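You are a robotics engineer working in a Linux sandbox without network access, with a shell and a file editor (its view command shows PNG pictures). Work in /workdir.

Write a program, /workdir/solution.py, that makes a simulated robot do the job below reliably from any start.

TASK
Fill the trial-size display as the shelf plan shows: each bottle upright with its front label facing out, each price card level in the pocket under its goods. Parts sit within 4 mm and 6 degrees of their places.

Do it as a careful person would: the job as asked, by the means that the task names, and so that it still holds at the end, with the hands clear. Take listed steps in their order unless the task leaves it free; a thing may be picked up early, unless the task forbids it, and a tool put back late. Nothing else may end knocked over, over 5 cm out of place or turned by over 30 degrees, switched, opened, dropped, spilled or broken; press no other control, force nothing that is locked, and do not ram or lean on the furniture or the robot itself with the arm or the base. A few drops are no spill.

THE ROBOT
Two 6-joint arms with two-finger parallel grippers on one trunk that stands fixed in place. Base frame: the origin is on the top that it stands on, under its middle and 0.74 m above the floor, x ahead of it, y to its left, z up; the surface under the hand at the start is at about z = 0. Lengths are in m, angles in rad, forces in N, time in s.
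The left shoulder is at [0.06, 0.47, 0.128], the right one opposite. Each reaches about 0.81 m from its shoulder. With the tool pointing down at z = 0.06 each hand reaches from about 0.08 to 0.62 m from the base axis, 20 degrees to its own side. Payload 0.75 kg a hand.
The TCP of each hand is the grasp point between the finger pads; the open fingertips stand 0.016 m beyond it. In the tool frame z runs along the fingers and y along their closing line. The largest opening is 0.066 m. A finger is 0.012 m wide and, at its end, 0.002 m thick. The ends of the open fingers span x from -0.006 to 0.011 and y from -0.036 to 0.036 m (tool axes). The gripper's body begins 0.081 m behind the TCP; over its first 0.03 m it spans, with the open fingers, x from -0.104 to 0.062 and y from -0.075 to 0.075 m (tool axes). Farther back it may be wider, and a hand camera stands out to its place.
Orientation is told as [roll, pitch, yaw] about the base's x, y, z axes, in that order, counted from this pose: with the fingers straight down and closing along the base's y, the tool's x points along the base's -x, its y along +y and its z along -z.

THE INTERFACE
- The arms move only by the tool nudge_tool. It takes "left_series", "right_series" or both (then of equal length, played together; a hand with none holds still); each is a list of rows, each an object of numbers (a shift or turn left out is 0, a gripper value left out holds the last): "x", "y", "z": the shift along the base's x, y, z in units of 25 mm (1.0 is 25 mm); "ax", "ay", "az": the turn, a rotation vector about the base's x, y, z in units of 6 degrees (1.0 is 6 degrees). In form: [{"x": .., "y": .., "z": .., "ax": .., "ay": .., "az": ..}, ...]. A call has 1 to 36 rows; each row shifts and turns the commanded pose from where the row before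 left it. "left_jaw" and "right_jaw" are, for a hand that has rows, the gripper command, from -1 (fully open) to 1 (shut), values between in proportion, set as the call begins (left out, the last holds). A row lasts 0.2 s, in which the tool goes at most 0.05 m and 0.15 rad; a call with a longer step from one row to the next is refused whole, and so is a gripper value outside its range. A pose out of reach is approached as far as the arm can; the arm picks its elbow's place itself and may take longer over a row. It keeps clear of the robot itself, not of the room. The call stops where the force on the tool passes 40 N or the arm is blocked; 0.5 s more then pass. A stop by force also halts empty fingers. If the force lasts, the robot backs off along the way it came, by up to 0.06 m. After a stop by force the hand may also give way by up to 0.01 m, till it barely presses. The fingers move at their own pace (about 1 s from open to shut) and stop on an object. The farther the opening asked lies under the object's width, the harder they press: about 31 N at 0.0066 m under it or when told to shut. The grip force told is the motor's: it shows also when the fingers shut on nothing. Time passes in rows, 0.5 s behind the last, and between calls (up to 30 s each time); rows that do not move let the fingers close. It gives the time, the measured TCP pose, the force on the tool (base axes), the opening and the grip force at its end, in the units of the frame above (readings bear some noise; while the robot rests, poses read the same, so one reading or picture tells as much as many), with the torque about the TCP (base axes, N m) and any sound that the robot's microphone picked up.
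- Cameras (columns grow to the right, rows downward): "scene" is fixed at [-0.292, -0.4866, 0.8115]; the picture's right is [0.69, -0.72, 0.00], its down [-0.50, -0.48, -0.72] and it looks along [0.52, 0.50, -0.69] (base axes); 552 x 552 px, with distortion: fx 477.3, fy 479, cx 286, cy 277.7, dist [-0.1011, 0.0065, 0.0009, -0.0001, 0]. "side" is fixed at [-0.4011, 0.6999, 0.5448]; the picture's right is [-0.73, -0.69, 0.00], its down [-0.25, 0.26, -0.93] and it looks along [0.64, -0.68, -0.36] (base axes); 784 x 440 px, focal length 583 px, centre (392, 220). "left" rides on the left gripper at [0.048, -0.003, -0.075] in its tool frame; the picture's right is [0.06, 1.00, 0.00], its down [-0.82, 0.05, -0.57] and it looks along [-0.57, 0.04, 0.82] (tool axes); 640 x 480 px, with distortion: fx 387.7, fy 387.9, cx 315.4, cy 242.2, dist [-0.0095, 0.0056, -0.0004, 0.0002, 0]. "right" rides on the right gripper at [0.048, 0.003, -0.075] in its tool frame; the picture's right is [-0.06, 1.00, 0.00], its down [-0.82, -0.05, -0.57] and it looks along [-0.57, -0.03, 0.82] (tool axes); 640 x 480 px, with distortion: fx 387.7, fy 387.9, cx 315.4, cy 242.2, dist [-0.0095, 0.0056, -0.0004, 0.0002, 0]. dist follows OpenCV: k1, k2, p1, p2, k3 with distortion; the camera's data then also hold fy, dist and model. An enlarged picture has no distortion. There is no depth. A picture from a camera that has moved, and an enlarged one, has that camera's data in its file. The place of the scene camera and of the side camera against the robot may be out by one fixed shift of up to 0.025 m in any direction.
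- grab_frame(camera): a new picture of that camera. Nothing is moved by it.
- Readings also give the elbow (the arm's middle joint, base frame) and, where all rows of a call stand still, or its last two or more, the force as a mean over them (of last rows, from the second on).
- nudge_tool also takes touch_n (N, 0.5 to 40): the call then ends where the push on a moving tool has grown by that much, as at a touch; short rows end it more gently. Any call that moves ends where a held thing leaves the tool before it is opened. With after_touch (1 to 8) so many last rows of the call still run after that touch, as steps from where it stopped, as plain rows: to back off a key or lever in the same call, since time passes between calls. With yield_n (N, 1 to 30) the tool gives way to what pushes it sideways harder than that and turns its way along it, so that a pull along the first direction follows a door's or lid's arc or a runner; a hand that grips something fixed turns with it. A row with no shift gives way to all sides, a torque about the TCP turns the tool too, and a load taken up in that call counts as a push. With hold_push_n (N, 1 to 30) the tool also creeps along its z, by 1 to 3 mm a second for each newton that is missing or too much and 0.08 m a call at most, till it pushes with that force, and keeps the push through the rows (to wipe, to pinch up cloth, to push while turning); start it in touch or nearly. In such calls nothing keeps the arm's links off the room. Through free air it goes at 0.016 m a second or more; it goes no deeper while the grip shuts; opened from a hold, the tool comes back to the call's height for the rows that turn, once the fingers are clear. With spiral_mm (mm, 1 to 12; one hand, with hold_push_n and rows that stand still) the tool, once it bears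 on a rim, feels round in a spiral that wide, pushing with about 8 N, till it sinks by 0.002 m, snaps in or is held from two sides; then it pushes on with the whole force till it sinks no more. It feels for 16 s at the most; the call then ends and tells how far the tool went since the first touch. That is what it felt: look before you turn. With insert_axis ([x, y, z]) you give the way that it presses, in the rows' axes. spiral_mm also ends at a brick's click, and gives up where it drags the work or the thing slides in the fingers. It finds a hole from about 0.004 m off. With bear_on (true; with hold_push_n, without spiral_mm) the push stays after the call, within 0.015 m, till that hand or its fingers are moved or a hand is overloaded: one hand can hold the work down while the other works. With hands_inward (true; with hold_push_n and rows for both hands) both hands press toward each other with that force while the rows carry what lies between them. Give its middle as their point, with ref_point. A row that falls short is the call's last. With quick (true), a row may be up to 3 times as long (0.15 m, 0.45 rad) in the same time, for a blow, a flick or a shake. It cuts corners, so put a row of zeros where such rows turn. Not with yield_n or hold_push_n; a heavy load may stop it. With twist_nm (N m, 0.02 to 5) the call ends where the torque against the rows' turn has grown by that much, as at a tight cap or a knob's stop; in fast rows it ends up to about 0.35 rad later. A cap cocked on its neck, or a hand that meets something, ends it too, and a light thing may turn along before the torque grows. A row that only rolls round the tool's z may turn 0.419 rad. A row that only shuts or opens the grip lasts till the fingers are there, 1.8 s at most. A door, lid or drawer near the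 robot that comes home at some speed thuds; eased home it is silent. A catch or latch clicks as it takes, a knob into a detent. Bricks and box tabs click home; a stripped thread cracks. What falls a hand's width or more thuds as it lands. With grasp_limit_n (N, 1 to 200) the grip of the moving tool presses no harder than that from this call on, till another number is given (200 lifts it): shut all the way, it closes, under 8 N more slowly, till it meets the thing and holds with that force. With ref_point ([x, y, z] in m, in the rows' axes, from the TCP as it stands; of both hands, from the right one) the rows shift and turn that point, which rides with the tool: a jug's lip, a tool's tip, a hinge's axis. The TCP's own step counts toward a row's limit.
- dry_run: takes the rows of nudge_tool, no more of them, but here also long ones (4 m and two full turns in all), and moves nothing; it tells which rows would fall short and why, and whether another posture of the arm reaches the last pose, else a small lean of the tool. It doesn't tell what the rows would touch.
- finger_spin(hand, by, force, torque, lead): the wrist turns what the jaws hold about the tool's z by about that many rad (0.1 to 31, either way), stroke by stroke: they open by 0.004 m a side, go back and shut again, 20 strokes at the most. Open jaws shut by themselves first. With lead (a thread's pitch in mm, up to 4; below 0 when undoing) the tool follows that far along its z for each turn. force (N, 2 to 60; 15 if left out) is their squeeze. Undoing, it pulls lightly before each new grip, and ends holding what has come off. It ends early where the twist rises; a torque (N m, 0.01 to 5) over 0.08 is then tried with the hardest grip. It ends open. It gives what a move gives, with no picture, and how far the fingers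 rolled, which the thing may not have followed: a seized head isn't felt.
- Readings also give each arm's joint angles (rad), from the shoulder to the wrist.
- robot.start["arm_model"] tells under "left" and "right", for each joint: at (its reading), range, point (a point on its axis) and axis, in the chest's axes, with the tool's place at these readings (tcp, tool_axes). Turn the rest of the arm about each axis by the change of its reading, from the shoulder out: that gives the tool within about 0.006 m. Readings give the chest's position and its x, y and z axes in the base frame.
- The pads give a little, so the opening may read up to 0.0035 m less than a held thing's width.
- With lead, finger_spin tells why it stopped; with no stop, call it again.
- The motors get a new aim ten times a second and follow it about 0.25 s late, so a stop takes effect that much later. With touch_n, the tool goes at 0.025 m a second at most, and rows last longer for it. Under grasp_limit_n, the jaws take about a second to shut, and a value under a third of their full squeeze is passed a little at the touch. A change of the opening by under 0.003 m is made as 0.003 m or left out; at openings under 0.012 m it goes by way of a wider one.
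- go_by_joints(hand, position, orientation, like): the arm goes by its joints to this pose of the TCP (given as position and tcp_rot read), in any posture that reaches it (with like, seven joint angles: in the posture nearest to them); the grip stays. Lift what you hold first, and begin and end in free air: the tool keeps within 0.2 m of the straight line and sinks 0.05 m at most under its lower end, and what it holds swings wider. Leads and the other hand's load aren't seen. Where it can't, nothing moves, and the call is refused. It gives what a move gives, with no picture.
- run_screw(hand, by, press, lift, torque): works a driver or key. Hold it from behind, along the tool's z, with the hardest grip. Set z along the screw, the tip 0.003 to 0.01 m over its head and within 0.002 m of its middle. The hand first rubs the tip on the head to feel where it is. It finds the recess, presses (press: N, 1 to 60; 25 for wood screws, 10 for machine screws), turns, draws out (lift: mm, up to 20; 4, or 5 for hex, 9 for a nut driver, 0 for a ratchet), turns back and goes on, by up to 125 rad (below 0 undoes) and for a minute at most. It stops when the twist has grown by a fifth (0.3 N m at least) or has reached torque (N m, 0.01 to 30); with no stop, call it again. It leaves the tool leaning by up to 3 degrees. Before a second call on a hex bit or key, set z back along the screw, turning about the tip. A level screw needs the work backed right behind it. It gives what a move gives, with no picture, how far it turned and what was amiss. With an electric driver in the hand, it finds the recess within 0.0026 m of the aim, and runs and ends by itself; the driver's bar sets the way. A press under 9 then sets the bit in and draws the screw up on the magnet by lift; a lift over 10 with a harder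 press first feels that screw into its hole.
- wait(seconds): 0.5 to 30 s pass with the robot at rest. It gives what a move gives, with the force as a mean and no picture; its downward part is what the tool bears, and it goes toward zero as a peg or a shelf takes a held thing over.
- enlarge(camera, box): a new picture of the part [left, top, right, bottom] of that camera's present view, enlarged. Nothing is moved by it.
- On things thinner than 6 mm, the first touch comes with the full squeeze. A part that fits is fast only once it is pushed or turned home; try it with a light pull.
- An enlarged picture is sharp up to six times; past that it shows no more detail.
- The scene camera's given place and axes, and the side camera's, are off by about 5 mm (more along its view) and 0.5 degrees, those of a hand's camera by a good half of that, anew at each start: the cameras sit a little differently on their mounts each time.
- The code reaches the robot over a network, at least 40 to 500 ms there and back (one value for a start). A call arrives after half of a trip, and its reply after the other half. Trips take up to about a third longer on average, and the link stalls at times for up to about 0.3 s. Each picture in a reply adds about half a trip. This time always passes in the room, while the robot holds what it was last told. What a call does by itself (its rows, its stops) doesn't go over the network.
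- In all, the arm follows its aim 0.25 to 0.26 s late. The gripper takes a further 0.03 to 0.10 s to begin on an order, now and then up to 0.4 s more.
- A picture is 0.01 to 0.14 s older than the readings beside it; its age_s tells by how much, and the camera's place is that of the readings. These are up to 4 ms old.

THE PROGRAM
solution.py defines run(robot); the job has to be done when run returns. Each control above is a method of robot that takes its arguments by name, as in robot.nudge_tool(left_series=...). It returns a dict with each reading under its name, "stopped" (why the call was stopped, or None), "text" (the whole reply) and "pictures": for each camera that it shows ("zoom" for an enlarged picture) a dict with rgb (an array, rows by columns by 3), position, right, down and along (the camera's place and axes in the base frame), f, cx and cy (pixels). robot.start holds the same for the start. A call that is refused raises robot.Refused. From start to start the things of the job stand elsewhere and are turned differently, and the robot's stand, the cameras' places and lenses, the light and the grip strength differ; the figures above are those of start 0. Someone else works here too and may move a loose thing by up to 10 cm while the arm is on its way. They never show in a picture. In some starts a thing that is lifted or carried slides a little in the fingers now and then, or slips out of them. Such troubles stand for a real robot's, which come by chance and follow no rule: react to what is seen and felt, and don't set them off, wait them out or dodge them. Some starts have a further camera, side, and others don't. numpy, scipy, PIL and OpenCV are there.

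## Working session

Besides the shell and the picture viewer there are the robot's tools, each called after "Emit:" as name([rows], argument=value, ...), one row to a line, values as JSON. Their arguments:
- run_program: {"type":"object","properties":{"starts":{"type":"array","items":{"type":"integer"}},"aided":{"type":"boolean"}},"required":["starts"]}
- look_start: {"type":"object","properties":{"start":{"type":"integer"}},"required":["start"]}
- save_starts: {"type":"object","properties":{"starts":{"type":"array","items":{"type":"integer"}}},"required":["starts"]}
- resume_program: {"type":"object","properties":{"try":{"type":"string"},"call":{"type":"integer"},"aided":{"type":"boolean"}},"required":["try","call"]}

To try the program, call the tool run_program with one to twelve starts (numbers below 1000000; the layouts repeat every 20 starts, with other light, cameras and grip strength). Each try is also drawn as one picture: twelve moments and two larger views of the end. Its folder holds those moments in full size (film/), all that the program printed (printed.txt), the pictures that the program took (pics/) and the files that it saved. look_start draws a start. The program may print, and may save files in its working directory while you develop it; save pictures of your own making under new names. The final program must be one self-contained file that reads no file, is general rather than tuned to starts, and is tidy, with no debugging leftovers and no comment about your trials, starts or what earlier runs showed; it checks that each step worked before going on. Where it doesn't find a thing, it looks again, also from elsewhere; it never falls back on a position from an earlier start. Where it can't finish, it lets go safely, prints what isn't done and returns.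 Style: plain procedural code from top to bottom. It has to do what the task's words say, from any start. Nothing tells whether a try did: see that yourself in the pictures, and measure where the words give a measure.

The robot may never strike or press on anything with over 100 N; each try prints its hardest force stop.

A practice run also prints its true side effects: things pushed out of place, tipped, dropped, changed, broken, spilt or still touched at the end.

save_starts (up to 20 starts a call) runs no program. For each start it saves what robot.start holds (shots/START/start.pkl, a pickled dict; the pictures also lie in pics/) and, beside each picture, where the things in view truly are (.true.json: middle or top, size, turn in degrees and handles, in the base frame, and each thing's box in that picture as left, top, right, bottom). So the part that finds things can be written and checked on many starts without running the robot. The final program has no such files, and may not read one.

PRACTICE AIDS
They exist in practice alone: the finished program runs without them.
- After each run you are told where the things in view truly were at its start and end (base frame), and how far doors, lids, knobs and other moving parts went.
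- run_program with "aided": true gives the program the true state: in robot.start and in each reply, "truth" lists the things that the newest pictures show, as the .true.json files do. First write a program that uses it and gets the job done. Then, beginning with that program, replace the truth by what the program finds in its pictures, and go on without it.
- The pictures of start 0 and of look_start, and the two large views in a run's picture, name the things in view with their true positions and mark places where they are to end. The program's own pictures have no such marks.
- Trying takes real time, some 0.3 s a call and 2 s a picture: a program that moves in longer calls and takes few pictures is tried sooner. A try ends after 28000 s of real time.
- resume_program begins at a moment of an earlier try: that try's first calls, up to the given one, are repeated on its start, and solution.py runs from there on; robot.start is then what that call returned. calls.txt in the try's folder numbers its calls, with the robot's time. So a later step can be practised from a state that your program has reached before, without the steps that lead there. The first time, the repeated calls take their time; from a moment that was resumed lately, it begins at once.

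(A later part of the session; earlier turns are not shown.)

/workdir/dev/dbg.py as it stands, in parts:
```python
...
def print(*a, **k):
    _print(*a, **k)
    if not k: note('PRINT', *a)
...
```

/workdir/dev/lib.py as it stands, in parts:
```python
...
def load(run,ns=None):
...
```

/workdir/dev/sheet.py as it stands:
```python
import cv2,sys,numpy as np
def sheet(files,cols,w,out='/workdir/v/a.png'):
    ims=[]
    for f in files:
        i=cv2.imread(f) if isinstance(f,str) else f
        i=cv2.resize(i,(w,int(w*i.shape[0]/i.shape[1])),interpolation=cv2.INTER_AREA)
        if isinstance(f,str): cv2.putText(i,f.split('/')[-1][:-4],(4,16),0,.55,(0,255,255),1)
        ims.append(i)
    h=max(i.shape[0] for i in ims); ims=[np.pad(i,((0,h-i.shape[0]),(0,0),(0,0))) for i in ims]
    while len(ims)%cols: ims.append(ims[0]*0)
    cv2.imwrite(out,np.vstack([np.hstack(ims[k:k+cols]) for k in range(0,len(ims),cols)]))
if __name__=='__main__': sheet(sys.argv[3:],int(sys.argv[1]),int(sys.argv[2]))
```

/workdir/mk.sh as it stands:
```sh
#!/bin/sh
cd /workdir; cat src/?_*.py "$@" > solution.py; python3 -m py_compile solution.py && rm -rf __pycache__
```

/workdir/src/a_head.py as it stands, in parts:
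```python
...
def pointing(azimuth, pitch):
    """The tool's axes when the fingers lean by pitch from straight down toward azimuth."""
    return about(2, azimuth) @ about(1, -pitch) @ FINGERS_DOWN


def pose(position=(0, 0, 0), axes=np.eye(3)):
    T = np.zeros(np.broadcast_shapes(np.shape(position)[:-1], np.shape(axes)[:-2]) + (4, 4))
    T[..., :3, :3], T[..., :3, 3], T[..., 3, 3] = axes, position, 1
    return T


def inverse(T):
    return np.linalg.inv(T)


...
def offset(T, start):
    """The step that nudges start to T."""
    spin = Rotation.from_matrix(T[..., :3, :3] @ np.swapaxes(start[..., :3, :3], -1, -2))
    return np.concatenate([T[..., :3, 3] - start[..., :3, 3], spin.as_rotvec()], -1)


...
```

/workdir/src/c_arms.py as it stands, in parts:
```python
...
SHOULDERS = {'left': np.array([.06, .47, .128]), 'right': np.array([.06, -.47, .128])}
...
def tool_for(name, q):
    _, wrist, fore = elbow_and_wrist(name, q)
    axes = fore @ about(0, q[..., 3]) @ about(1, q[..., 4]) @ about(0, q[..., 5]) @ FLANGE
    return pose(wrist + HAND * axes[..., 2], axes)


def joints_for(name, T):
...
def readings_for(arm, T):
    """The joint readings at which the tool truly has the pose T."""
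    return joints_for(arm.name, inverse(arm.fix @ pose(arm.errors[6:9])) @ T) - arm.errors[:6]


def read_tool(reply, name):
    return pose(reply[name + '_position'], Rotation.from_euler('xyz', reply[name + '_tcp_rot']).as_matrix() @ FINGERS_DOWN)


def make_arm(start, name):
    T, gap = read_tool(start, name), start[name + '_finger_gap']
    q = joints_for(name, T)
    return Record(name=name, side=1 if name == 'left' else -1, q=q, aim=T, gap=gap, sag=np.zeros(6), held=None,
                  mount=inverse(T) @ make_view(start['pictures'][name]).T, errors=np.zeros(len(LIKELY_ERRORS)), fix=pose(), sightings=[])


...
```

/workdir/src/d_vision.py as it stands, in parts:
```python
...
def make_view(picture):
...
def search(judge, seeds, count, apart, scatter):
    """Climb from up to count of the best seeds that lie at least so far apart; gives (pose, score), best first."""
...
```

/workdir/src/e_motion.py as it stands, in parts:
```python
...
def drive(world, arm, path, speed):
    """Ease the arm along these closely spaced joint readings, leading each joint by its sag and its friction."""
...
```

```bash
cd /workdir; grep -v "settle\|  find" runs/013_start1/log.txt | sed -n 1,95p | sed 's/ sd \[[^]]*\]//; s/cleaner //; s/  */ /g' | cut -c1-235
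```

```text
42 survey [('scene', True), ('right', True), ('left', True), ('side', True), ('left', True), ('left', True), ('right', True), ('right', True)] [344.9 -24.3] 0.1 [array([ -7.8, -5.2, 9.7, 28.1, -25.1, -23.5, -15.4, -5.7, -0.9]), array([
42 locate floor bottle im1-8 score 0.93 q 0.60 col 0.53 front 2.1 at [385.2 207.4 0.1] 112 tilt 0 | err [-0.1 1. 1. ] yaw -0 truetilt 0 moved [-0. -0.1 0. -0.1 0. -0. ] sc100/174 ri65/114 le133/189 si131/186 le65/143 le109/186 ri0/0 ri
42 locate floor bottle im1-8 score 0.79 q 0.53 col 0.51 front 0.4 at [ 183.3 -296.9 -0.6] -11 tilt 0 | err [-0.9 -0.3 0.2] yaw -0 truetilt 0 moved [ 0. -0. -0.2 -0. -0. -0. ] sc112/169 ri63/144 le98/144 si60/167 le0/0 le98/172 ri82/163
88 locate floor bottle im1-9 score 0.87 q 0.55 col 0.54 front 1.3 at [ 183.3 -297. -0.8] -11 tilt 0 | err [-0.9 -0.5 0. ] yaw 0 truetilt 0 moved [ 0. -0.1 -0.2 0.1 -0. 0.5] sc113/167 ri63/141 le98/145 si61/168 le0/0 le98/175 ri83/164 r
88 locate toilet bottle im1-8 score 0.71 q 0.44 col 0.36 front 0.7 at [285.8 237.1 -0.9] 22 tilt 1 | err [0.5 0.2 0. ] yaw 0 truetilt 0 moved [ 0.1 -0.2 -0.3 -0.1 -0. -0. ] sc70/150 ri67/181 le79/172 si113/201 le75/160 le69/176 ri0/0 r
88 locate toilet bottle im1-8 score 0.71 q 0.45 col 0.35 front 0.7 at [ 352. -284.1 -0.4] -20 tilt 0 | err [ 0. -2.1 0.6] yaw 1 truetilt 0 moved [ 0. 0.2 -0.1 0.1 -0. 0.1] sc88/200 ri60/142 le83/167 si79/151 le0/0 le68/139 ri64/120 ri5
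88 locate bathroom bottle im1-8 score 0.78 q 0.59 col 0.34 front 1.2 at [542. 255.7 0. ] -9 tilt 0 | err [-0.5 0.2 1. ] yaw 0 truetilt 0 moved [ 0. -0.2 0. -0.1 -0.1 -0.1] sc112/182 ri76/159 le77/129 si124/173 le111/189 le92/148 ri0/0 
88 locate bathroom bottle im1-8 score 0.74 q 0.54 col 0.42 front 0.5 at [ 290.1 -297.7 0.1] 178 tilt 0 | err [-0. -0.8 1. ] yaw 1 truetilt 0 moved [ 0.1 0.1 0. 0.1 -0. -0. ] sc89/144 ri99/157 le89/176 si95/170 le0/0 le88/162 ri11/22 ri
88 locate disinfectant bottle im1-8 score 0.80 q 0.71 col 0.49 front 1.0 at [ 464.5 -320.6 0.7] -76 tilt 1 | err [ 0.1 -1.8 1.6] yaw -1 truetilt 0 moved [ 0.1 0.1 0.2 0.1 -0.1 0.1] sc117/164 ri59/83 le82/117 si83/116 le0/0 le127/166 ri
88 locate disinfectant bottle im1-8 score 0.67 q 0.65 col 0.36 front 0.7 at [ 99. 237.9 -0.8] 105 tilt 0 | err [-0. -0.3 0.1] yaw -2 truetilt 0 moved [-0. -0.1 -0.3 -0. 0. 0.3] sc6/22 ri0/0 le29/34 si94/121 le40/67 le27/46 ri0/0 ri104/
126 locate disinfectant bottle im1-10 score 0.75 q 0.70 col 0.41 front 1.3 at [ 99.4 238.3 -1.1] 106 tilt 0 | err [ 0.3 0.1 -0.2] yaw -1 truetilt 0 moved [ 0.4 0.4 -0.3 0. -0. 1. ] sc6/22 ri0/0 le30/34 si92/120 le40/67 le30/46 ri0/0 ri
155 CARRY call 42 floor card right cost 3.7 [194.3 -70.5 3.6] -> [272. 110.6 11.3] az 90 pitch 22 cpu 0.0
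158 fingers 66.0 -> 66.0 0.0
163 locate floor card im13-14 score 0.75 q 0.64 col 0.21 front 0.0 at [194.8 -70. 3.8] 0 tilt 2 | err [ 0.4 0.7 -0.7] yaw 0 truetilt 2 moved [ 0.5 0.6 0.2 -0.1 -1.2 0.4] ri43/46 sc133/222
166 fingers 17.0 -> 16.5 0.2
182 fingers 0.0 -> 0.0 32.7
185 held30 floor card im15-16 score 0.64 q 0.58 col 0.11 front 0.0 at [191.9 -67.2 55. ] 0 tilt 2 | err [-1.5 3.8 2.4] yaw 0 truetilt 1 moved [-3. 3.7 2.8 1.6 0.2 0.2] ri10/12 sc144/242
185 to go [ -80.2 -177.7 43.7 1.3 -1.8 0.1]
216 held1 floor card im17-19 score 1.04 q 0.78 col 0.52 front 0.0 at [271.4 108.1 57.2] -0 tilt 2 | err [-0.9 0.2 -0.3] yaw -0 truetilt 1 moved [-0.9 -3.2 -2.2 -1.7 0. -0.3] ri7/14 sc206/259 le241/304
216 to go [-0.6 -2.5 45.9 -1.6 -0. -0.4]
231 held1 floor card im20-22 score 1.05 q 0.78 col 0.53 front 0.0 at [269.7 109.5 45.2] 0 tilt 1 | err [ 0.7 -0. -0.3] yaw 0 truetilt 1 moved [-1.3 0.1 0.4 0.2 0.4 0.2] ri10/14 sc191/238 le241/306
231 to go [-2.3 -1. 33.9 0. 0.6 0.2]
248 held1 floor card im23-25 score 1.07 q 0.80 col 0.53 front 0.0 at [271.2 112. 38.5] -0 tilt 1 | err [-0.3 0.2 -0. ] yaw -0 truetilt 1 moved [-2.1 0.3 0.5 -0. -0.3 -0.1] ri11/15 sc177/222 le255/306
248 to go [-0.8 1.4 27.2 0.4 -0.5 -0.2]
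264 held1 floor card im26-28 score 1.06 q 0.80 col 0.54 front 0.0 at [269.1 109.7 43.7] 0 tilt 0 | err [-0. 0.2 0.2] yaw 0 truetilt 1 moved [-1.4 -0.1 0.6 0. 0.2 0.1] ri9/15 sc184/229 le252/307
264 to go [-2.9 -0.9 32.4 -0.1 0.5 0.2]
281 held1 floor card im29-31 score 1.06 q 0.80 col 0.53 front 0.0 at [270.4 111.9 38.7] 0 tilt 0 | err [-0.1 0.2 0.2] yaw 0 truetilt 0 moved [-2.3 -0. 0.5 -0.1 -0.1 -0. ] ri11/16 sc172/218 le254/306
281 to go [-1.7 1.3 27.4 0.3 -0.4 0.2]
298 held1 floor card im32-34 score 1.02 q 0.79 col 0.46 front 0.0 at [270.6 109.5 49.6] -0 tilt 0 | err [ 0.1 -0. 0.1] yaw -0 truetilt 0 moved [-2.3 0.1 0.5 -0. -0.1 -0. ] ri12/16 sc199/242 le242/307
298 to go [-1.5 -1.1 38.3 -0.3 -0.3 -0.1]
309 held1 floor card im35-37 score 1.03 q 0.76 col 0.52 front 0.0 at [271.4 108.9 33.5] 0 tilt 1 | err [ 0.1 -0.2 -0. ] yaw 0 truetilt 1 moved [-2. -0.7 0.6 -0.9 -0.2 -0. ] ri11/14 sc160/220 le248/306
309 to go [-0.6 -1.7 22.2 -1.1 -0.1 0.1]
317 fingers 17.0 -> 17.0 0.0
325 fingers 66.0 -> 65.8 0.1
325 locate floor card im38-40 score 0.94 q 0.73 col 0.43 front 0.0 at [271.1 111.1 11.3] 0 tilt 0 | err [-0.4 0.5 -0.2] yaw 0 truetilt 0 moved [-0.9 0.5 -0. -0. -0.4 0.1] ri34/44 sc160/243 le254/323
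325 CARRY call 135 disinfectant card right cost 2.9 [194.1 113.5 3.6] -> [272.1 20.6 11.3] az 90 pitch 15 cpu 0.0
345 fingers 66.0 -> 65.8 0.0
352 locate disinfectant card im41-42 score 0.80 q 0.69 col 0.24 front 0.0 at [195.7 113.3 3.9] 0 tilt 3 | err [ 1.1 -0.2 -0.6] yaw 0 truetilt 2 moved [ 1.6 -0.2 0.3 0. -2.4 0.4] ri34/46 sc134/192
355 fingers 17.0 -> 17.5 0.0
366 fingers 0.0 -> 0.0 29.7
370 held30 disinfectant card im43-44 score 0.67 q 0.63 col 0.09 front 0.0 at [194.2 112.3 49. ] -0 tilt 3 | err [-0.4 0.5 0.5] yaw -0 truetilt 2 moved [-1.7 -0. 0.8 -1.1 -0.1 -0.2] ri8/14 sc140/213
370 to go [-77.9 91.7 37.7 -1.7 -2.9 -0.2]
399 held1 disinfectant card im45-47 score 0.95 q 0.81 col 0.27 front 0.0 at [271.3 22.5 62.4] 1 tilt 2 | err [-1.1 -0. -0.1] yaw 0 truetilt 2 moved [-1.4 2.6 -0.7 1.6 0.2 0.1] ri10/16 sc213/266 le259/304
399 to go [-0.8 1.9 51.1 2. 0.2 0.4]
407 held1 disinfectant card im48-50 score 0.93 q 0.79 col 0.28 front 0.0 at [270.4 20.5 47.3] 0 tilt 0 | err [-1. 0.9 0.8] yaw 0 truetilt 0 moved [-2.2 0.2 0.5 0. 0.1 0. ] ri10/16 sc212/263 le247/304
407 to go [-1.7 -0.1 36. 0. 0. 0. ]
416 held1 disinfectant card im51-53 score 0.90 q 0.77 col 0.27 front 0.0 at [271. 21.4 34.3] 0 tilt 1 | err [-0.8 -0.2 0.8] yaw 0 truetilt 0 moved [-1.7 -0.2 0.2 -0.1 -0.4 -0.1] ri11/16 sc180/253 le254/304
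416 to go [-1.2 0.8 23. 0.1 -0.7 0. ]
424 fingers 17.0 -> 17.0 0.1
432 fingers 66.0 -> 65.8 0.1
432 locate disinfectant card im54-56 score 0.88 q 0.73 col 0.31 front 0.0 at [270.9 21.7 11.4] 0 tilt 0 | err [-0.5 0.1 -0.1] yaw 0 truetilt 0 moved [-1.2 1.1 0.1 -0.1 0. 0.1] ri41/46 sc211/323 le257/323
432 CARRY call 189 toilet card right cost 2.3 [ 193.4 -162.6 4. ] -> [272.2 -69.4 11.3] az 90 pitch -0 cpu 0.0
451 fingers 66.0 -> 65.8 0.1
456 locate toilet card im57-58 score 0.60 q 0.63 col -0.05 front 0.0 at [ 195.1 -161.8 3.7] 0 tilt 2 | err [ 0.5 0.8 -0.8] yaw 0 truetilt 2 moved [ 1.7 0.8 -0.3 -0.1 -1.3 0.2] ri46/50 sc111/192
460 fingers 17.0 -> 17.3 0.0
475 fingers 0.0 -> 0.0 31.4
479 held30 toilet card im59-60 score 0.42 q 0.58 col -0.31 front 0.0 at [ 193.7 -162.7 53.9] -0 tilt 3 | err [-1. 0.4 0.4] yaw -0 truetilt 2 moved [-1.9 -0.7 0.9 -1.1 -0.2 -0.1] ri10/16 sc133/221
479 to go [-78.6 -93.3 42.6 -1.2 -2.3 -0.3]
479 PRINT the toilet card is not to be seen in the fingers
493 held1 toilet card im61-63 score 0.81 q 0.74 col 0.14 front 0.0 at [ 190.4 -158.9 55.5] -0 tilt 0 | err [-0.3 0.5 0. ] yaw 1 truetilt 0 moved [-1.1 0.8 0.7 -0. 0. -0. ] ri9/16 sc146/228 le253/301
493 to go [-81.9 -89.5 44.2 0.2 -0.1 -0.3]
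501 held1 toilet card im64-66 score 0.84 q 0.77 col 0.14 front 0.0 at [ 189.8 -161.3 39.6] -0 tilt 0 | err [-0.9 1.3 0.1] yaw -0 truetilt 0 moved [-2. 0.5 0.6 -0. 0. 0. ] ri13/18 sc166/228 le252/302
501 to go [-82.5 -91.8 28.3 0. 0. -0.1]
509 held1 toilet card im67-69 score 0.85 q 0.77 col 0.15 front 0.0 at [ 189.8 -161. 27.2] 0 tilt 0 | err [ 0.1 0.4 -0.3] yaw 0 truetilt 0 moved [-1.7 -0.2 -0.3 0.1 0.1 0.1] ri13/18 sc157/222 le254/302
509 to go [-82.5 -91.6 15.9 0.1 0. 0.3]
519 held1 toilet card im70-72 score 0.87 q 0.78 col 0.17 front 0.0 at [ 189.4 -160.9 39.3] 0 tilt 0 | err [-0.3 1.6 -0.2] yaw 0 truetilt 0 moved [-1.8 0.6 0.5 0.1 0.1 0.1] ri13/18 sc162/221 le253/301
519 to go [-82.9 -91.5 28. 0. -0. 0.2]
528 held1 toilet card im73-75 score 0.81 q 0.74 col 0.14 front 0.0 at [ 190.2 -160.4 28.4] 0 tilt 0 | err [-0.6 1. -0.1] yaw 0 truetilt 0 moved [-2. 0.6 -0. 0.1 -0.1 -0.2] ri13/18 sc157/221 le236/301
528 to go [-82.1 -91. 17.1 0.2 -0.2 0.1]
536 held1 toilet card im76-78 score 0.87 q 0.78 col 0.16 front 0.0 at [ 189.3 -161. 39.7] 0 tilt 0 | err [-0.4 1.5 0.2] yaw -0 truetilt 0 moved [-2.3 0.5 0.2 -0. 0.1 0.1] ri13/18 sc166/225 le253/301
536 to go [-83. -91.6 28.4 0.1 0.1 -0. ]
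546 held1 toilet card im79-81 score 0.86 q 0.78 col 0.15 front 0.0 at [ 189. -163.5 27.1] 0 tilt 0 | err [-0.6 1.1 -0.4] yaw 0 truetilt 0 moved [-1.9 -0.1 -0.2 -0. -0.1 -0. ] ri12/18 sc158/221 le258/301
546 to go [-83.2 -94.1 15.8 -0.2 0.1 0.2]
563 held1 toilet card im82-84 score 0.88 q 0.77 col 0.21 front 0.0 at [ 188.4 -161.7 39.2] 0 tilt 0 | err [-1.2 1.9 0.7] yaw -0 truetilt 0 moved [-2.4 0.9 0.5 0. 0.1 0.1] ri13/18 sc168/230 le253/304
563 to go [-83.9 -92.2 27.9 -0.1 0.2 -0.1]
577 held1 toilet card im85-87 score 0.83 q 0.75 col 0.15 front 0.0 at [ 188.8 -162.7 28.4] 0 tilt 0 | err [-0.8 1.9 -0.1] yaw 0 truetilt 1 moved [-1.8 0.2 -0.2 0. 0.2 0.1] ri10/16 sc156/220 le244/301
577 to go [-83.5 -93.3 17.1 -0. 0.3 0.2]
590 held1 toilet card im88-90 score 0.87 q 0.78 col 0.17 front 0.0 at [ 189.2 -162. 39.4] -0 tilt 0 | err [-0.5 1.6 -0.1] yaw -0 truetilt 0 moved [-2.3 -0. 0.5 -0.1 -0.1 0. ] ri12/16 sc165/223 le254/303
590 to go [-83. -92.6 28.1 -0.2 -0.1 -0.1]
596 held1 toilet card im91-93 score 0.85 q 0.78 col 0.15 front 0.0 at [ 188.9 -162.1 27.6] 0 tilt 0 | err [-0.9 1.4 0.1] yaw 0 truetilt 0 moved [-2.1 0.1 0.2 0. 0. 0. ] ri11/16 sc158/220 le257/302
596 to go [-83.4 -92.7 16.3 -0. -0.1 0.1]
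602 held1 toilet card im94-96 score 0.85 q 0.78 col 0.15 front 0.0 at [ 189.3 -161.5 39.2] 0 tilt 0 | err [-0.4 1. -0.3] yaw 0 truetilt 0 moved [-2.5 0. 0.1 0. 0.1 0.1] ri13/18 sc165/223 le252/304
602 to go [-82.9 -92. 27.9 0.1 -0.1 0.2]
610 held1 toilet card im97-99 score 0.85 q 0.75 col 0.20 front 0.0 at [ 190.6 -160.7 28.2] -0 tilt 0 | err [-0.1 0.7 -0.3] yaw -0 truetilt 0 moved [-2.1 0.1 -0. 0.1 -0.1 -0. ] ri11/18 sc162/222 le239/302
610 to go [-81.7 -91.2 16.9 0.3 -0.2 -0.1]
616 STOP call 299 stopped in row 8 (right hand): the force on the tool passed its limit at 42 N (the readings are from after the stop); the commanded pose is now the measured one [('left_contact_force', [0.3, 0.2, -0.4]), ('left_grippe
616 PRINT the right arm stopped: stopped in row 8 (right hand): the force on the tool passed its limit at 42 N (the readings are from after the stop); the commanded pose is now the measured one
635 held1 toilet card im100-102 score 0.83 q 0.74 col 0.17 front 0.0 at [ 191.6 -160. 58.3] -0 tilt 2 | err [-1.2 1.2 0.7] yaw -0 truetilt 2 moved [-1.3 1. 1.5 -1.8 0. 0. ] ri9/16 sc139/219 le257/304
635 to go [-80.7 -90.6 47. -1.6 -0.3 -0.2]
647 held1 toilet card im103-105 score 0.85 q 0.78 col 0.14 front 0.0 at [ 189.2 -161.1 38.8] 0 tilt 0 | err [-0.4 1.4 0.3] yaw 0 truetilt 0 moved [-1.8 0.1 0.1 0.1 0.2 -0. ] ri12/16 sc162/222 le253/303
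647 to go [-83.1 -91.7 27.5 0.2 0.2 0.3]
653 held1 toilet card im106-108 score 0.82 q 0.75 col 0.14 front 0.0 at [ 190.3 -159.7 28.9] 0 tilt 0 | err [-0.3 0.8 0.4] yaw 0 truetilt 0 moved [-2.5 0.4 -0.2 -0. 0.3 0. ] ri9/16 sc160/223 le244/303
653 to go [-82. -90.3 17.6 0. 0.2 0. ]
664 held1 toilet card im109-111 score 0.85 q 0.77 col 0.15 front 0.0 at [ 188.7 -162.5 39.1] 0 tilt 0 | err [-1. 1. 0.6] yaw 0 truetilt 0 moved [-2.1 -0. 0. 0.1 -0.2 0.1] ri12/16 sc160/223 le254/304
664 to go [-83.5 -93.1 27.8 -0.1 -0.1 0.1]
```

```bash
cd /workdir && python3 - <<'E'
import re
for run in ('013_start1','013_start5'):
    out=[]
    for l in open(f'runs/{run}/log.txt'):
        if 'CARRY' in l: out.append('\n'+' '.join(l.split()[0:1]+l.split()[3:])[:60].replace('cleaner ','')+' '+l[l.index('az'):l.index('cpu')] if 'az' in l else '\nNO')
        elif 'held' in l and 'moved' in l:
            m=re.search(r'moved \[([^]]*)\]',l).group(1).split(); out.append(' '+','.join(m[:3]))
    print(''.join(o for o in out)[:5200])
E
```

```text
155 42 floor card right cost 3.7 [194.3 -70.5 3.6] - az 90 pitch 22  -3.,3.7,2.8 -0.9,-3.2,-2.2 -1.3,0.1,0.4 -2.1,0.3,0.5 -1.4,-0.1,0.6 -2.3,-0.,0.5 -2.3,0.1,0.5 -2.,-0.7,0.6
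325 135 disinfectant card right cost 2.9 [194.1 113.5 3.6] - az 90 pitch 15  -1.7,-0.,0.8 -1.4,2.6,-0.7 -2.2,0.2,0.5 -1.7,-0.2,0.2
432 189 toilet card right cost 2.3 [ 193.4 -162.6 4. az 90 pitch -0  -1.9,-0.7,0.9 -1.1,0.8,0.7 -2.,0.5,0.6 -1.7,-0.2,-0.3 -1.8,0.6,0.5 -2.,0.6,-0. -2.3,0.5,0.2 -1.9,-0.1,-0.2 -2.4,0.9,0.5 -1.8,0.2,-0.2 -2.3,-0.,0.5 -2.1,0.1,0.2 -2.5,0.,0.1 -2.1,0.1,-0. -1.3,1.,1.5 -1.8,0.1,0.1 -2.5,0.4,-0.2 -2.1,-0.,0. -2.1,0.1,0.1 -1.6,-0.4,0.2 -1.9,0.5,0.2 -1.8,-0.3,-0.1 -2.2,0.2,0.3 -1.9,0.2,-0.2 -2.1,0.7,0.1 -1.9,-0.1,0.1
862 415 toilet card right cost 2.3 [ 193.5 -155.8 21 az 90 pitch -0 
986 458 toilet card right cost 2.9 [ 193.5 -155.8 21 az 90 pitch -0 
1073 484 toilet card right cost 3.1 [ 193.5 -155.8 2 az 90 pitch -0 
1182 519 toilet card right cost 2.4 [ 193.5 -155.8 2 az 90 pitch 7 
1296 555 toilet card right cost 2.7 [ 193.5 -155.8 2 az 90 pitch 7 
1401 589 toilet card right cost 2.2 [ 193.5 -155.8 2 az 90 pitch -0 
1501 619 toilet card right cost 2.5 [ 193.5 -155.8 2 az 90 pitch 7 
1608 653 bathroom card right cost 2.3 [194.1 21.6 3. az 90 pitch -0  -2.9,3.7,-0.2 -1.2,2.3,0.5 -1.9,-0.1,0.2 -2.1,0.,-0.1 -2.1,0.3,0.4 -2.1,0.1,-0.3 -2.,0.4,0.2 -1.9,0.1,-0.1 -2.,0.2,0.1 -1.7,-0.1,-0.1 -2.3,0.7,-0.1 -1.8,0.4,0.3
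1864 785 bathroom card right cost 2.6 [189. 23.4 4.  az 90 pitch -0  -1.7,-1.7,-0.5 -2.7,2.1,1.2 -1.9,0.1,0.3 -2.,0.1,-0.
1952 831 floor bottle left cost 0.8 [385.2 207.4 0.1 az -75 pitch 7  -0.6,0.4,0.7 -3.8,0.8,2.2 -0.2,-0.5,0.4 -0.9,0.4,-0.1 0.1,-0.8,0.4 -0.9,0.4,0.1 0.3,-0.4,-0.1 0.1,-0.3,0.4
2108 916 disinfectant bottle left cost 1.9 [ 99.4 238.3 -1.1 az -60 pitch 22  0.4,0.5,1.1 -0.6,-0.8,-0.5 -0.5,-0.8,0.4 -0.2,-0.3,-0.1
2205 968 toilet bottle right cost 1.5 [ 352. -284.1  az 45 pitch 15  -0.6,-0.,0.7 -1.5,2.6,0.3 -0.8,0.7,0.2 -1.4,0.6,0.3 -1.3,0.6,0.2 -1.3,0.5,0.3 -1.,0.5,0.3 -1.7,-0.1,0.2
2369 1067 bathroom bottle right cost 0.9 [ 290.1 -29 az 90 pitch 7  1.4,-1.8,-0.7 -1.8,-0.8,2.6 -1.7,-0.1,0.5 -1.8,0.1,0.2 -2.1,0.4,0.3 -2.,0.,0.2 -1.9,0.5,0. -2.3,-0.4,0.4
2551 1167 floor bottle right cost 4.7 [ 183.3 -297.  az 60 pitch 38  0.4,0.3,0.9 -0.6,1.6,1.1 -1.8,0.,1.4 -1.7,0.2,0.3 -1.4,0.3,0.8 -1.9,-0.,0.7 -1.7,0.9,1. -2.5,-1.3,0.4 -1.9,0.4,1.2 -2.8,-2.6,0.5
2742 1284 disinfectant bottle right cost 1.7 [ 464.5 -320.6  az 45 pitch 15  -0.9,-0.7,0.3 -1.1,0.9,1.1 -1.,0.3,0.7 -1.3,0.8,-0. -0.9,-0.3,0.5 -1.7,0.5,0.4 -0.8,-0.4,0.4 -2.1,0.3,0. -0.4,0.3,0.4 -1.4,0.4,0.3
2912 1377 disinfectant bottle left cost 1.2 [319.8 23.3 41.4 az -15 pitch 7  -0.2,-0.,1.5 0.6,-0.3,0.1 -0.3,-0.4,0.4 -0.8,-0.2,-0.
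3026 1432 toilet bottle left cost 2.2 [285.8 237.1 - az -45 pitch 22  -2.,-0.,1. 0.1,-1.5,-4.1 -0.,-0.1,0.4 -1.3,0.6,0.2 0.2,-0.4,-1.3 -1.6,0.9,-0.2 0.2,-0.2,0.6 -1.4,0.3,-0.1 0.3,-0.3,0. -1.1,0.7,-0.
3216 1539 bathroom bottle left cost 3.9 [542. 255.7  az -15 pitch 7  1.7,-1.,-1.3 -1.8,-0.4,0.3 -0.2,-0.3,-0.
3316 1586 bathroom bottle left cost 3.7 [495.4 250.8 az -105 pitch 7  -0.7,-0.9,0.5 -1.9,0.2,-1.2 -1.,-0.5,-0.4
3398 1629 bathroom bottle left cost 3.8 [496.4 249.8 az -60 pitch 7  1.1,0.2,0.2 -0.5,-0.9,0.8 0.2,-0.4,-0.5
3470 1668 bathroom bottle left cost 4.0 [495.7 250.9 az -75 pitch 7  0.4,-0.8,0.4 -0.4,0.1,-0.1 -0.6,-0.1,-0.1
3547 1708 bathroom bottle left cost 3.9 [496.7 250.4 az -45 pitch 7  -0.3,-0.8,0.6 0.4,-1.2,-0.1 -0.1,-0.5,-0.1
3619 1748 bathroom bottle right cost 1.0 [135.2 -35. az 0 pitch 7 
3680 1775 bathroom bottle right cost 1.1 [131.7 -40. az 15 pitch 7  -0.4,1.,0.8 -0.8,1.3,0. -0.4,0.2,0. -2.,-0.2,0.4

266 68 disinfectant card left cost 2.6 [203. 272.6 4.3] -> [ az 90 pitch -0  2.2,0.4,-2.9 1.2,-3.3,2.2 0.5,0.2,0.3 0.3,0.3,0.3
367 120 toilet card right cost 2.8 [205.6 -3.3 4.6]  az 90 pitch 15  1.5,-0.4,0.2 0.8,1.1,-0.9 1.6,-0.8,-1.6 2.,-0.7,0.2 1.3,-0.7,-0.1 2.,0.2,-0.2 1.4,-0.9,-0.3 1.7,-1.3,-0.4 1.5,-0.7,-0.4 1.9,-0.5,-0.1
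555 235 bathroom card left cost 3.3 [203.5 180.6 3.9 az 90 pitch -7  0.7,-0.1,0.1 0.5,-0.7,1.3 -0.6,-0.4,0.3 0.1,0.2,-0.
741 308 bathroom card left cost 3.4 [201.4 180.3 4.  az 90 pitch -0 
856 339 bathroom card left cost 3.5 [201.4 180.3 4.  az 90 pitch -0 
953 368 bathroom card left cost 4.3 [201.4 180.3 4.  az 90 pitch -0 
1052 397 bathroom card left cost 3.6 [201.4 180.3 4. az 90 pitch -0 
1153 426 bathroom card left cost 3.3 [201.4 180.3 4. az 90 pitch -7 
1266 456 bathroom card left cost 3.4 [201.4 180.3 4. az 90 pitch -0 
1364 486 bathroom card left cost 3.9 [201.4 180.3 4. az 90 pitch -7 
1467 515 toilet bottle left cost 0.9 [286.2 391.4 -1 az -45 pitch 7  -0.7,0.3,-0.8 -0.8,-0.2,1.9 0.2,0.1,0.4 -0.7,0.7,0.3
1574 571 floor card left cost 3.4 [204.9 88.2 3.9] - az 90 pitch -7 
1684 605 floor card left cost 4.0 [205.8 88.5 4.4] - az 90 pitch -7 
1783 634 floor card left cost 4.0 [202.7 88.4 6.3] - az 90 pitch -7 
1896 667 floor card left cost 5.8 [205.9 88.1 4.4] - az 90 pitch -7 
2015 698 floor card left cost 4.8 [205.9 88. 4.3] -> az 90 pitch -7 
2139 737 floor card left cost 5.0 [205.4 87.7 4.8] - az 90 pitch -15 
2228 765 floor card left cost 4.4 [205.6 88.2 4.5] - az 90 pitch -7 
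2316 791 floor card left cost 4.6 [205.9 88.3 4.2] - az 90 pitch -15 
2413 820 floor bottle left cost 0.7 [383.3 429.7 -0. az 15 pitch 7 
2470 846 disinfectant bottle right cost 3.4 [ 487.1 -181.4 1 az 120 pitch 7  0.3,-0.6,0.1 1.8,-2.1,1.2 1.6,-1.4,-0.7
2557 895 bathroom bottle right cost 2.2 [ 326.8 -105 az 45 pitch 22  0.6,0.2,0.2 -1.,0.1,0.9 1.5,-1.,-0.2 0.5,-1.8,-0.5 0.8,-0.6,-0.5 0.5,-2.1,-0.5 1.4,-0.3,-0.5 -0.3,-2.7,-0.3
2724 998 floor bottle left cost 0.8 [381. 429.2 -0.1 az 60 pitch -0  0.4,0.2,1.4 -1.8,-0.8,1.7 -0.,-0.,0.3 -0.3,-0.5,0.2
2820 1052 disinfectant bottle right cost 3.5 [ 489.6 -180. 1 az 135 pitch 7  1.4,-0.3,-0.1 1.3,-1.6,0. 3.1,-1.5,0.4
2904 1093 disinfectant bottle left cost 1.0 [122.2 0.4 0.2]  az -75 pitch 7  -2.2,-1.8,-0.2 0.2,-1.3,0. -0.,0.6,0.3 -0.7,0.,-0.3 -0.2,0.1,0.4 -0.8,-0.2,-0.
3033 1156 floor bottle right cost 3.4 [ 271. -209. 0 az -45 pitch -0  0.2,-0.,-0.4 -0.3,-1.5,0.5 1.1,1.2,-0.9
NO
3115 1203 toilet bottle right cost 3.4 [395.4 -85.3  az 60 pitch 30  -0.1,0.5,0.7 4.7,4.1,-4.5 1.3,-0.8,-0.7 0.7,-1.8,-0.4 2.,-0.1,-0.3 0.4,-2.5,-0.3 2.9,0.3,-0.2 0.4,-2.5,-0.3
3274 1302 bathroom bottle left cost 1.4 [473.2 427.1 az -45 pitch 15  -1.3,0.1,0.3 -1.4,-4.5,-2.8 -0.9,-0.1,-0.
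3366 1346 floor bottle left cost 0.7 [136.2 -26.4 -0 az 0 pitch 7  0.,0.2,-0.8 -0.2,-0.6,0.1 0.1,0.,0.6 -0.5,0.1,0.4
NO
3463 1400 bathroom bottle left cost 1.3 [451.8 420.7 az -45 pitch 15  0.1,0.4,1.2 -0.4,-1.,-0.8 -1.3,0.4,-0.3
NO
3550 1443 bathroom bottle left cost 1.4 [453.8 420.4 az -30 pitch 15  -0.5,0.8,-0.1 -0.2,-1.,-0.7 -0.3,-0.4,0.2
NO
3610 1478 bathroom bottle left cost 1.3 [454.1 419.1 az -45 pitch 15  -0.9,1.4,-0.5 -0.5,-0.8,-0.5 -0.2,0.2,-0.2
NO
3673 1515 bathroom bottle left cost 2.0 [456.8 418.9 az -15 pitch 15  0.4,0.6,0.4 -0.5,-1.2,-0.6 -0.9,-0.5,0.3
NO
3735 1551 bathroom bottle left cost 1.8 [458.3 420.2 az -15 pitch 15  0.2,0.6,0.7 -0.4,-1.3,-0.7 -0.1,-0.7,0.2
NO
3799 1588 bathroom bottle left cost 1.7 [458.4 419.3 az -45 pitch 15  -1.6,0.5,-0.3 -0.6,-1.,-0.8 -0.4,-0.3,-0.5
NO
3858 1623 bathroom bottle left cost 1.5 [458.2 418.2 az -30 pitch 15  -0.3,0.9,-0.2 -0.3,-1.1,-0.3 -0.5,-0.5,0.2
```

```bash
cd /workdir && sed -n 98,104p runs/013_start1/calls.txt | cut -c1-300; ls runs/013_start1/pics | head -5; cat runs/013_start1/pics/$(ls runs/013_start1/pics | grep json | sed -n 9p); echo; cd dev; python3 - <<'E'
from lib import *
np.set_printoptions(precision=4)
for s in (1,5):
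    st=pickle.load(open(f'/workdir/shots/{s}/start.pkl','rb'))
    for n in SHOULDERS:
        a=make_arm(st,n); print(s,n,a.mount[:3,3],st[n+'_position'],st[n+'_tcp_rot'],st['pictures'][n]['position'],st['pictures'][n]['right'])
        j=np.array(st[n+'_joint angles']); print(j, a.q)
E
ls /workdir/runs/010_start1 /workdir/runs/008_start1 | head -30
```

```text
98 264.9 s enlarge
99 265.3 s grab_frame
100 267.9 s nudge_tool
101 270.0 s nudge_tool
102 272.1 s nudge_tool
103 274.3 s nudge_tool
104 276.4 s nudge_tool
000_left.json
000_left.png
000_right.json
000_right.png
000_scene.json
{"position": [0.1194, 0.159, 0.4253], "right": [0.1436, 0.9891, 0.031], "down": [0.8791, -0.1419, 0.4549], "along": [0.4544, -0.0381, -0.89], "f": 387.7, "cx": 315.4, "cy": 242.2, "fy": 387.9, "dist": [-0.0095, 0.0056, -0.0004, 0.0002, 0], "model": "radial", "age_s": 0.101}
1 left [ 0.0476 -0.0027 -0.076 ] [0.3009, 0.47, 0.325] [0.002, 0.01, 0.002] [0.2541 0.4671 0.4015] [-0.0614  0.9981  0.0033]
[ 0.002 -0.333  0.     1.587 -0.002  1.901  0.002] [-0.0016 -0.3351  1.5874  0.0021  1.8993 -0.003 ]
1 right [ 0.0487  0.0019 -0.075 ] [0.2739, -0.3169, 0.3579] [-0.009, 0.011, 0.0] [ 0.226  -0.3143  0.4334] [ 0.0596  0.9981 -0.0094]
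[ 0.623 -0.222  0.     1.367 -0.002  2.011  0.621] [ 0.6219 -0.2212  1.3658 -0.001   2.0112  0.6214]
5 left [ 0.0477 -0.0027 -0.0759] [0.319, 0.1511, 0.2517] [0.013, 0.009, -0.005] [0.272  0.1476 0.328 ] [-0.0546  0.9984  0.0143]
[0.888 0.195 0.    1.241 0.    1.723 0.883] [-0.8893  0.1942  1.2398  0.0013  1.7233 -0.8841]
5 right [ 0.0463  0.003  -0.0752] [0.3458, -0.0736, 0.2503] [-0.014, 0.01, 0.004] [ 0.3002 -0.0697  0.3259] [ 0.0555  0.9983 -0.0132]
[0.946 0.555 0.    0.682 0.002 1.922 0.942] [ 0.9462  0.5539  0.6818 -0.0002  1.9232  0.9421]
/workdir/runs/008_start1:
calls.txt
film
film.png
im001.png
im002.png
im003.png
im004.png
im005.png
im006.png
im007.png
im008.png
log.pkl
pics
printed.txt
solution.py

/workdir/runs/010_start1:
calls.txt
film
film.png
pics
printed.txt
servo.pkl
solution.py
```

```bash
cd /workdir && cat > dev/mount_exp.py <<'E'


def run(robot):
    np.set_printoptions(linewidth=200, suppress=True, precision=2)
    U6 = np.array([1e3] * 3 + [57.3] * 3)
    start = robot.start
    world = Record(robot=robot, arms=[make_arm(start, name) for name in SHOULDERS], parts=[], places=[], fixtures=[], no_go=[])
    arm = world.arms[1]; n = arm.name
    for k, T in enumerate([pose((.25, -.3, .33), pointing(.5, .1)), pose((.25, -.2, .3), pointing(1.5, .1)), pose((.25, -.2, .29), pointing(1.5, .1)), pose((.25, -.2, .3), pointing(1.5, .1))]):
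        drive(world, arm, np.linspace(arm.q, readings_for(arm, T), 20), .5)
        T0 = tool_for(n, arm.q)
        r = robot.grab_frame(camera=n)
        if k == 0: print(list(r))
        V = make_view(r['pictures'][n]).T
        print('mount vs start', offset(inverse(T0) @ V, arm.mount) * U6, (inverse(T0) @ V)[:3, 3] * 1e3)
        for s in (.5, 2, 5):
            w = robot.wait(seconds=s); T1 = read_tool(w, n)
            V1 = make_view(robot.grab_frame(camera=n)['pictures'][n]).T if s == 5 else V
            print('  after', s, offset(T1, T0) * U6, offset(V1, V) * U6, (np.array(w[n + '_joint angles'])[[0, 1, 3, 4, 5, 6]] - joints_for(n, T1)) * 1e3)
E
./mk.sh dev/mount_exp.py
```

```text
(no output)
```

Emit:
run_program(starts=[1], aided=true)

```text
start 1: the program ran to its end; ended at 56 s after 24 calls; force stops 0; side effects: none; picture: runs/014_start1/film.png
truly, at the start (base frame, m): trial floor cleaner bottle middle [0.192, -0.292, 0.073], turned -101.0 degrees; trial floor cleaner bottle middle [0.394, 0.211, 0.073], turned 22.0 degrees; trial floor cleaner price card middle [0.202, -0.066, 0.031], turned -90.0 degrees; trial disinfectant bottle middle [0.108, 0.243, 0.066], turned 17.0 degrees; trial disinfectant bottle middle [0.472, -0.315, 0.066], turned -165.0 degrees; trial disinfectant price card middle [0.202, 0.118, 0.031], turned -90.0 degrees; trial toilet cleaner bottle middle [0.36, -0.278, 0.075], turned -111.0 degrees; trial toilet cleaner bottle middle [0.294, 0.242, 0.075], turned -68.0 degrees; trial toilet cleaner price card middle [0.202, -0.158, 0.031], turned -90.0 degrees; trial bathroom cleaner bottle middle [0.298, -0.293, 0.073], turned 87.0 degrees; trial bathroom cleaner bottle middle [0.551, 0.26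, 0.073], turned -99.0 degrees; trial bathroom cleaner price card middle [0.202, 0.026, 0.031], turned -90.0 degrees; lavender tester bottle middle [0.3, -0.455, 0.046], turned -78.0 degrees; sandal tester bottle middle [0.22, -0.455, 0.046], turned -82.0 degrees; lime tester bottle middle [0.38, -0.455, 0.046], turned -110.0 degrees; orange spray cap middle [0.295, -0.53, 0.013], turned -90.0 degrees
truly, at the end (base frame, m): trial floor cleaner bottle middle [0.192, -0.292, 0.073], turned -101.0 degrees; trial floor cleaner bottle middle [0.394, 0.211, 0.073], turned 22.0 degrees; trial floor cleaner price card middle [0.202, -0.066, 0.031], turned -90.0 degrees; trial disinfectant bottle middle [0.108, 0.243, 0.066], turned 17.0 degrees; trial disinfectant bottle middle [0.472, -0.315, 0.066], turned -165.0 degrees; trial disinfectant price card middle [0.202, 0.118, 0.031], turned -90.0 degrees; trial toilet cleaner bottle middle [0.36, -0.278, 0.075], turned -111.0 degrees; trial toilet cleaner bottle middle [0.294, 0.242, 0.075], turned -68.0 degrees; trial toilet cleaner price card middle [0.202, -0.158, 0.031], turned -90.0 degrees; trial bathroom cleaner bottle middle [0.298, -0.293, 0.073], turned 87.0 degrees; trial bathroom cleaner bottle middle [0.551, 0.26, 0.073], turned -99.0 degrees; trial bathroom cleaner price card middle [0.202, 0.026, 0.031], turned -90.0 degrees; sandal tester bottle middle [0.22, -0.455, 0.046], turned -82.0 degrees; lavender tester bottle middle [0.3, -0.455, 0.046], turned -78.0 degrees; lime tester bottle middle [0.38, -0.455, 0.046], turned -110.0 degrees; shelf plan middle [0.601, -0.03, 0.133], turned -89.0 degrees
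['stopped', 'text', 'taken', 'truth', 'pictures']
mount vs start [ 0.08  0.38 -0.2   0.02 -0.01 -0.04] [ 48.81   2.31 -75.19]
  after 0.5 [ 0.  -0.   0.1  0.  -0.   0. ] [0. 0. 0. 0. 0. 0.] [ 0.88  0.27 -1.64 -0.39 -0.57 -0.45]
  after 2 [ 0.1  -0.    0.2  -0.02 -0.08 -0.01] [0. 0. 0. 0. 0. 0.] [ 0.13  2.4  -1.46  0.93 -0.16 -0.87]
  after 5 [ 0.1  -0.    0.   -0.02 -0.08 -0.01] [ 0.2   0.1   0.   -0.06  0.03  0.  ] [ 0.13  2.62 -2.35  0.93  0.51 -0.88]
mount vs start [-0.44  1.38 -0.29 -0.03  0.05 -0.11] [ 48.29   3.3  -75.28]
  after 0.5 [ 0.1   0.    0.2  -0.    0.    0.11] [0. 0. 0. 0. 0. 0.] [-0.41  1.69 -1.91 -2.08 -0.86  0.71]
  after 2 [ 0.1   0.1   0.5   0.11 -0.01  0.11] [0. 0. 0. 0. 0. 0.] [ 0.09  2.35 -1.72 -3.21 -0.06  1.03]
  after 5 [ 0.4   0.4   1.    0.11 -0.12  0.1 ] [-0.3  -0.2   0.7   0.13 -0.14 -0.03] [-0.78  1.33 -0.89 -1.46 -0.73  0.3 ]
mount vs start [-0.22  1.85 -0.12 -0.01  0.07 -0.04] [ 48.51   3.77 -75.11]
  after 0.5 [-0.1 -0.1 -0.2 -0.   0.  -0. ] [0. 0. 0. 0. 0. 0.] [-0.23  3.03 -1.58 -1.05  1.8  -1.53]
  after 2 [-0.2  -0.2  -0.4  -0.11  0.01 -0.  ] [0. 0. 0. 0. 0. 0.] [-0.98  0.5   0.45  0.1  -1.34 -2.13]
  after 5 [-0.5  -0.6  -0.7  -0.11  0.12  0.01] [-0.1  -0.3  -0.4  -0.02  0.04  0.  ] [ 0.09  1.62  0.24 -1.68 -1.39 -1.18]
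mount vs start [-0.21  1.82 -0.23 -0.02  0.05 -0.08] [ 48.51   3.74 -75.22]
  after 0.5 [ 0.   0.   0.2  0.  -0.   0. ] [0. 0. 0. 0. 0. 0.] [ 0.48  2.34 -1.59 -0.53 -0.28 -1.98]
  after 2 [ 0.    0.    0.4   0.   -0.    0.11] [0. 0. 0. 0. 0. 0.] [ 0.57  0.13 -0.68 -0.69 -1.09  0.05]
  after 5 [-0.2   0.    0.7   0.05 -0.12  0.1 ] [-0.3  -0.2   0.7   0.14 -0.13  0.01] [-0.65  1.6  -1.3  -1.45  0.04 -1.04]
```

```bash
cd /workdir && cat > dev/lg.sh <<'E'
#!/bin/sh
# lg.sh run from to [width]
awk -v a=$2 -v b=$3 '$1>=a && $1<=b' /workdir/runs/$1/log.txt | grep -v "${SKIP:-settle\|  find\|fingers}" | sed 's/ sd \[[^]]*\]//; s/cleaner //; s/  */ /g; s/\[ /[/g; s/truetilt/tt/; s/ (the readings.*//; s/; the commanded.*//' | cut -c1-${4:-215}
E
chmod +x dev/lg.sh; dev/lg.sh 013_start5 555 745; echo; dev/lg.sh 013_start5 2413 2470; echo; dev/lg.sh 013_start1 3619 3690
```

```text
555 locate toilet card im80-83 score 1.00 q 0.74 col 0.52 front 0.0 at [284.5 88.5 11.2] 0 tilt 0 | err [-0.3 -0. -0.3] yaw 0 tt 0 moved [0.3 -1.1 -0.1 -0.2 -0.4 0.1] ri42/46 sc198/277 le220/309 si237/309
555 CARRY call 235 bathroom card left cost 3.3 [203.5 180.6 3.9] -> [284.8 -0.4 11.3] az 90 pitch -7 cpu 0.0
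579 locate bathroom card im84-86 score 0.78 q 0.63 col 0.29 front 0.0 at [206.5 180.5 2.9] 0 tilt 2 | err [0.4 0.3 -1.6] yaw -0 tt 2 moved [3. -0.1 -1. -0.2 -2.2 -0.4] le33/52 sc121/151 si101/192
598 held30 bathroom card im87-89 score 0.34 q 0.39 col -0.09 front 0.0 at [205.7 180.1 53.1] 0 tilt 3 | err [-0.5 0.4 -1.4] yaw -0 tt 2 moved [0.7 -0.1 0.1 -0.5 -0.4 0.4] le13/18 sc160/209 si31/293
598 to go [-79.1 180.5 41.8 -0.7 -2.7 -0. ]
614 held1 bathroom card im90-93 score 0.96 q 0.75 col 0.42 front 0.0 at [201.9 179.3 55.5] 1 tilt 1 | err [-0.2 -0.6 -0. ] yaw 0 tt 1 moved [0.5 -0.7 1.3 -0.2 -0.5 0.2] le13/18 sc121/159 ri226/302 si68/86
614 to go [-82.8 179.7 44.2 -0.4 -0.4 0.2]
618 held1 bathroom card im94-97 score 0.98 q 0.82 col 0.31 front 0.0 at [201.6 179.8 39.2] 1 tilt 0 | err [-0.3 -0.3 0.7] yaw 0 tt 1 moved [-0.6 -0.4 0.3 -0.2 0.4 -0.2] le12/18 sc122/142 ri250/300 si120/147
618 to go [-83.2 180.2 27.9 -0.1 0.2 0.4]
623 held1 bathroom card im98-101 score 0.96 q 0.83 col 0.26 front 0.0 at [201. 180.6 26.9] 1 tilt 0 | err [0. -0.6 0.4] yaw -1 tt 0 moved [0.1 0.2 -0. 0.1 0.1 -0.1] le13/18 sc105/133 ri258/295 si154/183
623 to go [-83.8 181. 15.6 0.3 0.1 0.4]
640 locate bathroom card im102-105 score 0.32 q 0.18 col 0.29 front 0.0 at [202.8 -74.5 -13.2] -1 tilt 16 | err [27.2 -245.4 9.4] yaw -2 tt 96 moved [1.4 -254.9 -17.2 -14. -7.1 -0.9] le0/0 sc0/0 ri0/0 si17/91
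640 PRINT the bathroom card is not to be seen where it was
664 locate bathroom card im106-109 score 0.18 q 0.08 col 0.19 front 0.0 at [287.5 -84.2 14.7] 18 tilt 55 | err [110.9 -282.1 27.5] yaw 18 tt 96 moved [86.1 -264.5 10.7 52.9 -13.3 6.1] sc28/323 ri0/12 le0/0 si0/0
681 locate bathroom card im106-110 score 0.12 q 0.28 col -0.32 front 0.0 at [197.1 176.8 3.8] -0 tilt 5 | err [24.6 -2.2 27.2] yaw -0 tt 96 moved [-4.3 -3.6 -0.2 4.3 -3.2 -0.9] sc91/299 ri24/52 le11/52 si74/299 le83
699 locate bathroom card im106-111 score 0.23 q 0.26 col -0.06 front 0.0 at [206.2 73.5 -2.5] -12 tilt 44 | err [29.9 -86.4 13.8] yaw -13 tt 96 moved [4.8 -106.8 -6.5 -42. -13.9 -5.6] sc40/134 ri0/0 le4/48 si34/110 
722 locate bathroom card im106-112 score 0.29 q 0.24 col 0.10 front 0.0 at [205.3 212.8 -7.5] -10 tilt 39 | err [30.8 51.1 10.4] yaw -11 tt 96 moved [3.9 32.4 -11.5 -37. -11.1 -5.9] sc49/122 ri0/0 le20/51 si30/97 le
741 CARRY call 308 bathroom card left cost 3.4 [201.4 180.3 4. ] -> [284.8 -0.4 11.3] az 90 pitch -0 cpu 0.0

2413 CARRY call 820 floor bottle left cost 0.7 [383.3 429.7 -0.2] -> [399.7 270.3 71.2] az 15 pitch 7 cpu 3.1
2434 locate floor bottle im298-300 score 0.87 q 0.61 col 0.56 front 0.1 at [383.4 428.8 -0.2] -23 tilt 0 | err [-0.4 0. 0.7] yaw -0 tt 0 moved [0.1 -0.9 0.1 0.1 0.3 -0.2] le69/145 sc111/162 ri95/137
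2450 STOP call 835 stopped in row 9 (left hand): the held thing left the tool
2450 PRINT the left arm stopped: stopped in row 9 (left hand): the held thing left the tool
2463 locate floor bottle im301-304 score 0.84 q 0.63 col 0.45 front 0.2 at [380.9 429.2 0.1] -20 tilt 0 | err [0.3 1.5 0.9] yaw -0 tt 0 moved [-2.6 0.5 -29. -0. 0.4 2.7] sc100/159 ri99/142 le50/85 si0/0
2470 locate floor bottle im301-305 score 0.90 q 0.60 col 0.51 front 0.8 at [381. 429.2 -0.1] -20 tilt 1 | err [0.1 1.6 0.7] yaw 0 tt 0 moved [0. -0. -0.2 -0.2 -0.2 0.4] sc101/161 ri99/144 le50/85 si0/0 le100/184
2470 CARRY call 846 disinfectant bottle right cost 3.4 [487.1 -181.4 1. ] -> [135. -14. 0.] az 120 pitch 7 cpu 2.5

3619 locate bathroom bottle im616-619 score 0.94 q 0.67 col 0.51 front 2.7 at [135.2 -35.9 -0.6] 150 tilt 0 | err [-0.3 0.6 0.3] yaw 0 tt 0 moved [-0.2 0.5 -0.6 0.1 0. 0. ] le75/144 sc91/131 ri79/111 si120/149
3619 CARRY call 1748 bathroom bottle right cost 1.0 [135.2 -35.9 -0.6] -> [321. -159.4 41. ] az 0 pitch 7 cpu 0.0
3640 locate bathroom bottle im620-622 score 0.96 q 0.68 col 0.54 front 2.0 at [135.1 -35.4 -0.4] 150 tilt 0 | err [-0.3 1.1 0.5] yaw -0 tt 0 moved [-0.1 0.5 0.2 -0. 0. -0. ] ri69/129 sc133/188 si119/148
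3664 STOP call 1766 stopped in row 9 (right hand): the held thing left the tool
3664 PRINT the right arm stopped: stopped in row 9 (right hand): the held thing left the tool
3680 locate bathroom bottle im623-626 score 0.85 q 0.64 col 0.46 front 0.8 at [131.7 -40. 0.2] 150 tilt 0 | err [-1.5 -0.1 1.1] yaw 0 tt 0 moved [-3.6 -5.8 -25.1 -0.3 0.2 0.1] sc109/188 ri68/109 le27/36 si105/147
3680 CARRY call 1775 bathroom bottle right cost 1.1 [131.7 -40. 0.2] -> [321. -159.4 41. ] az 15 pitch 7 cpu 0.0
```

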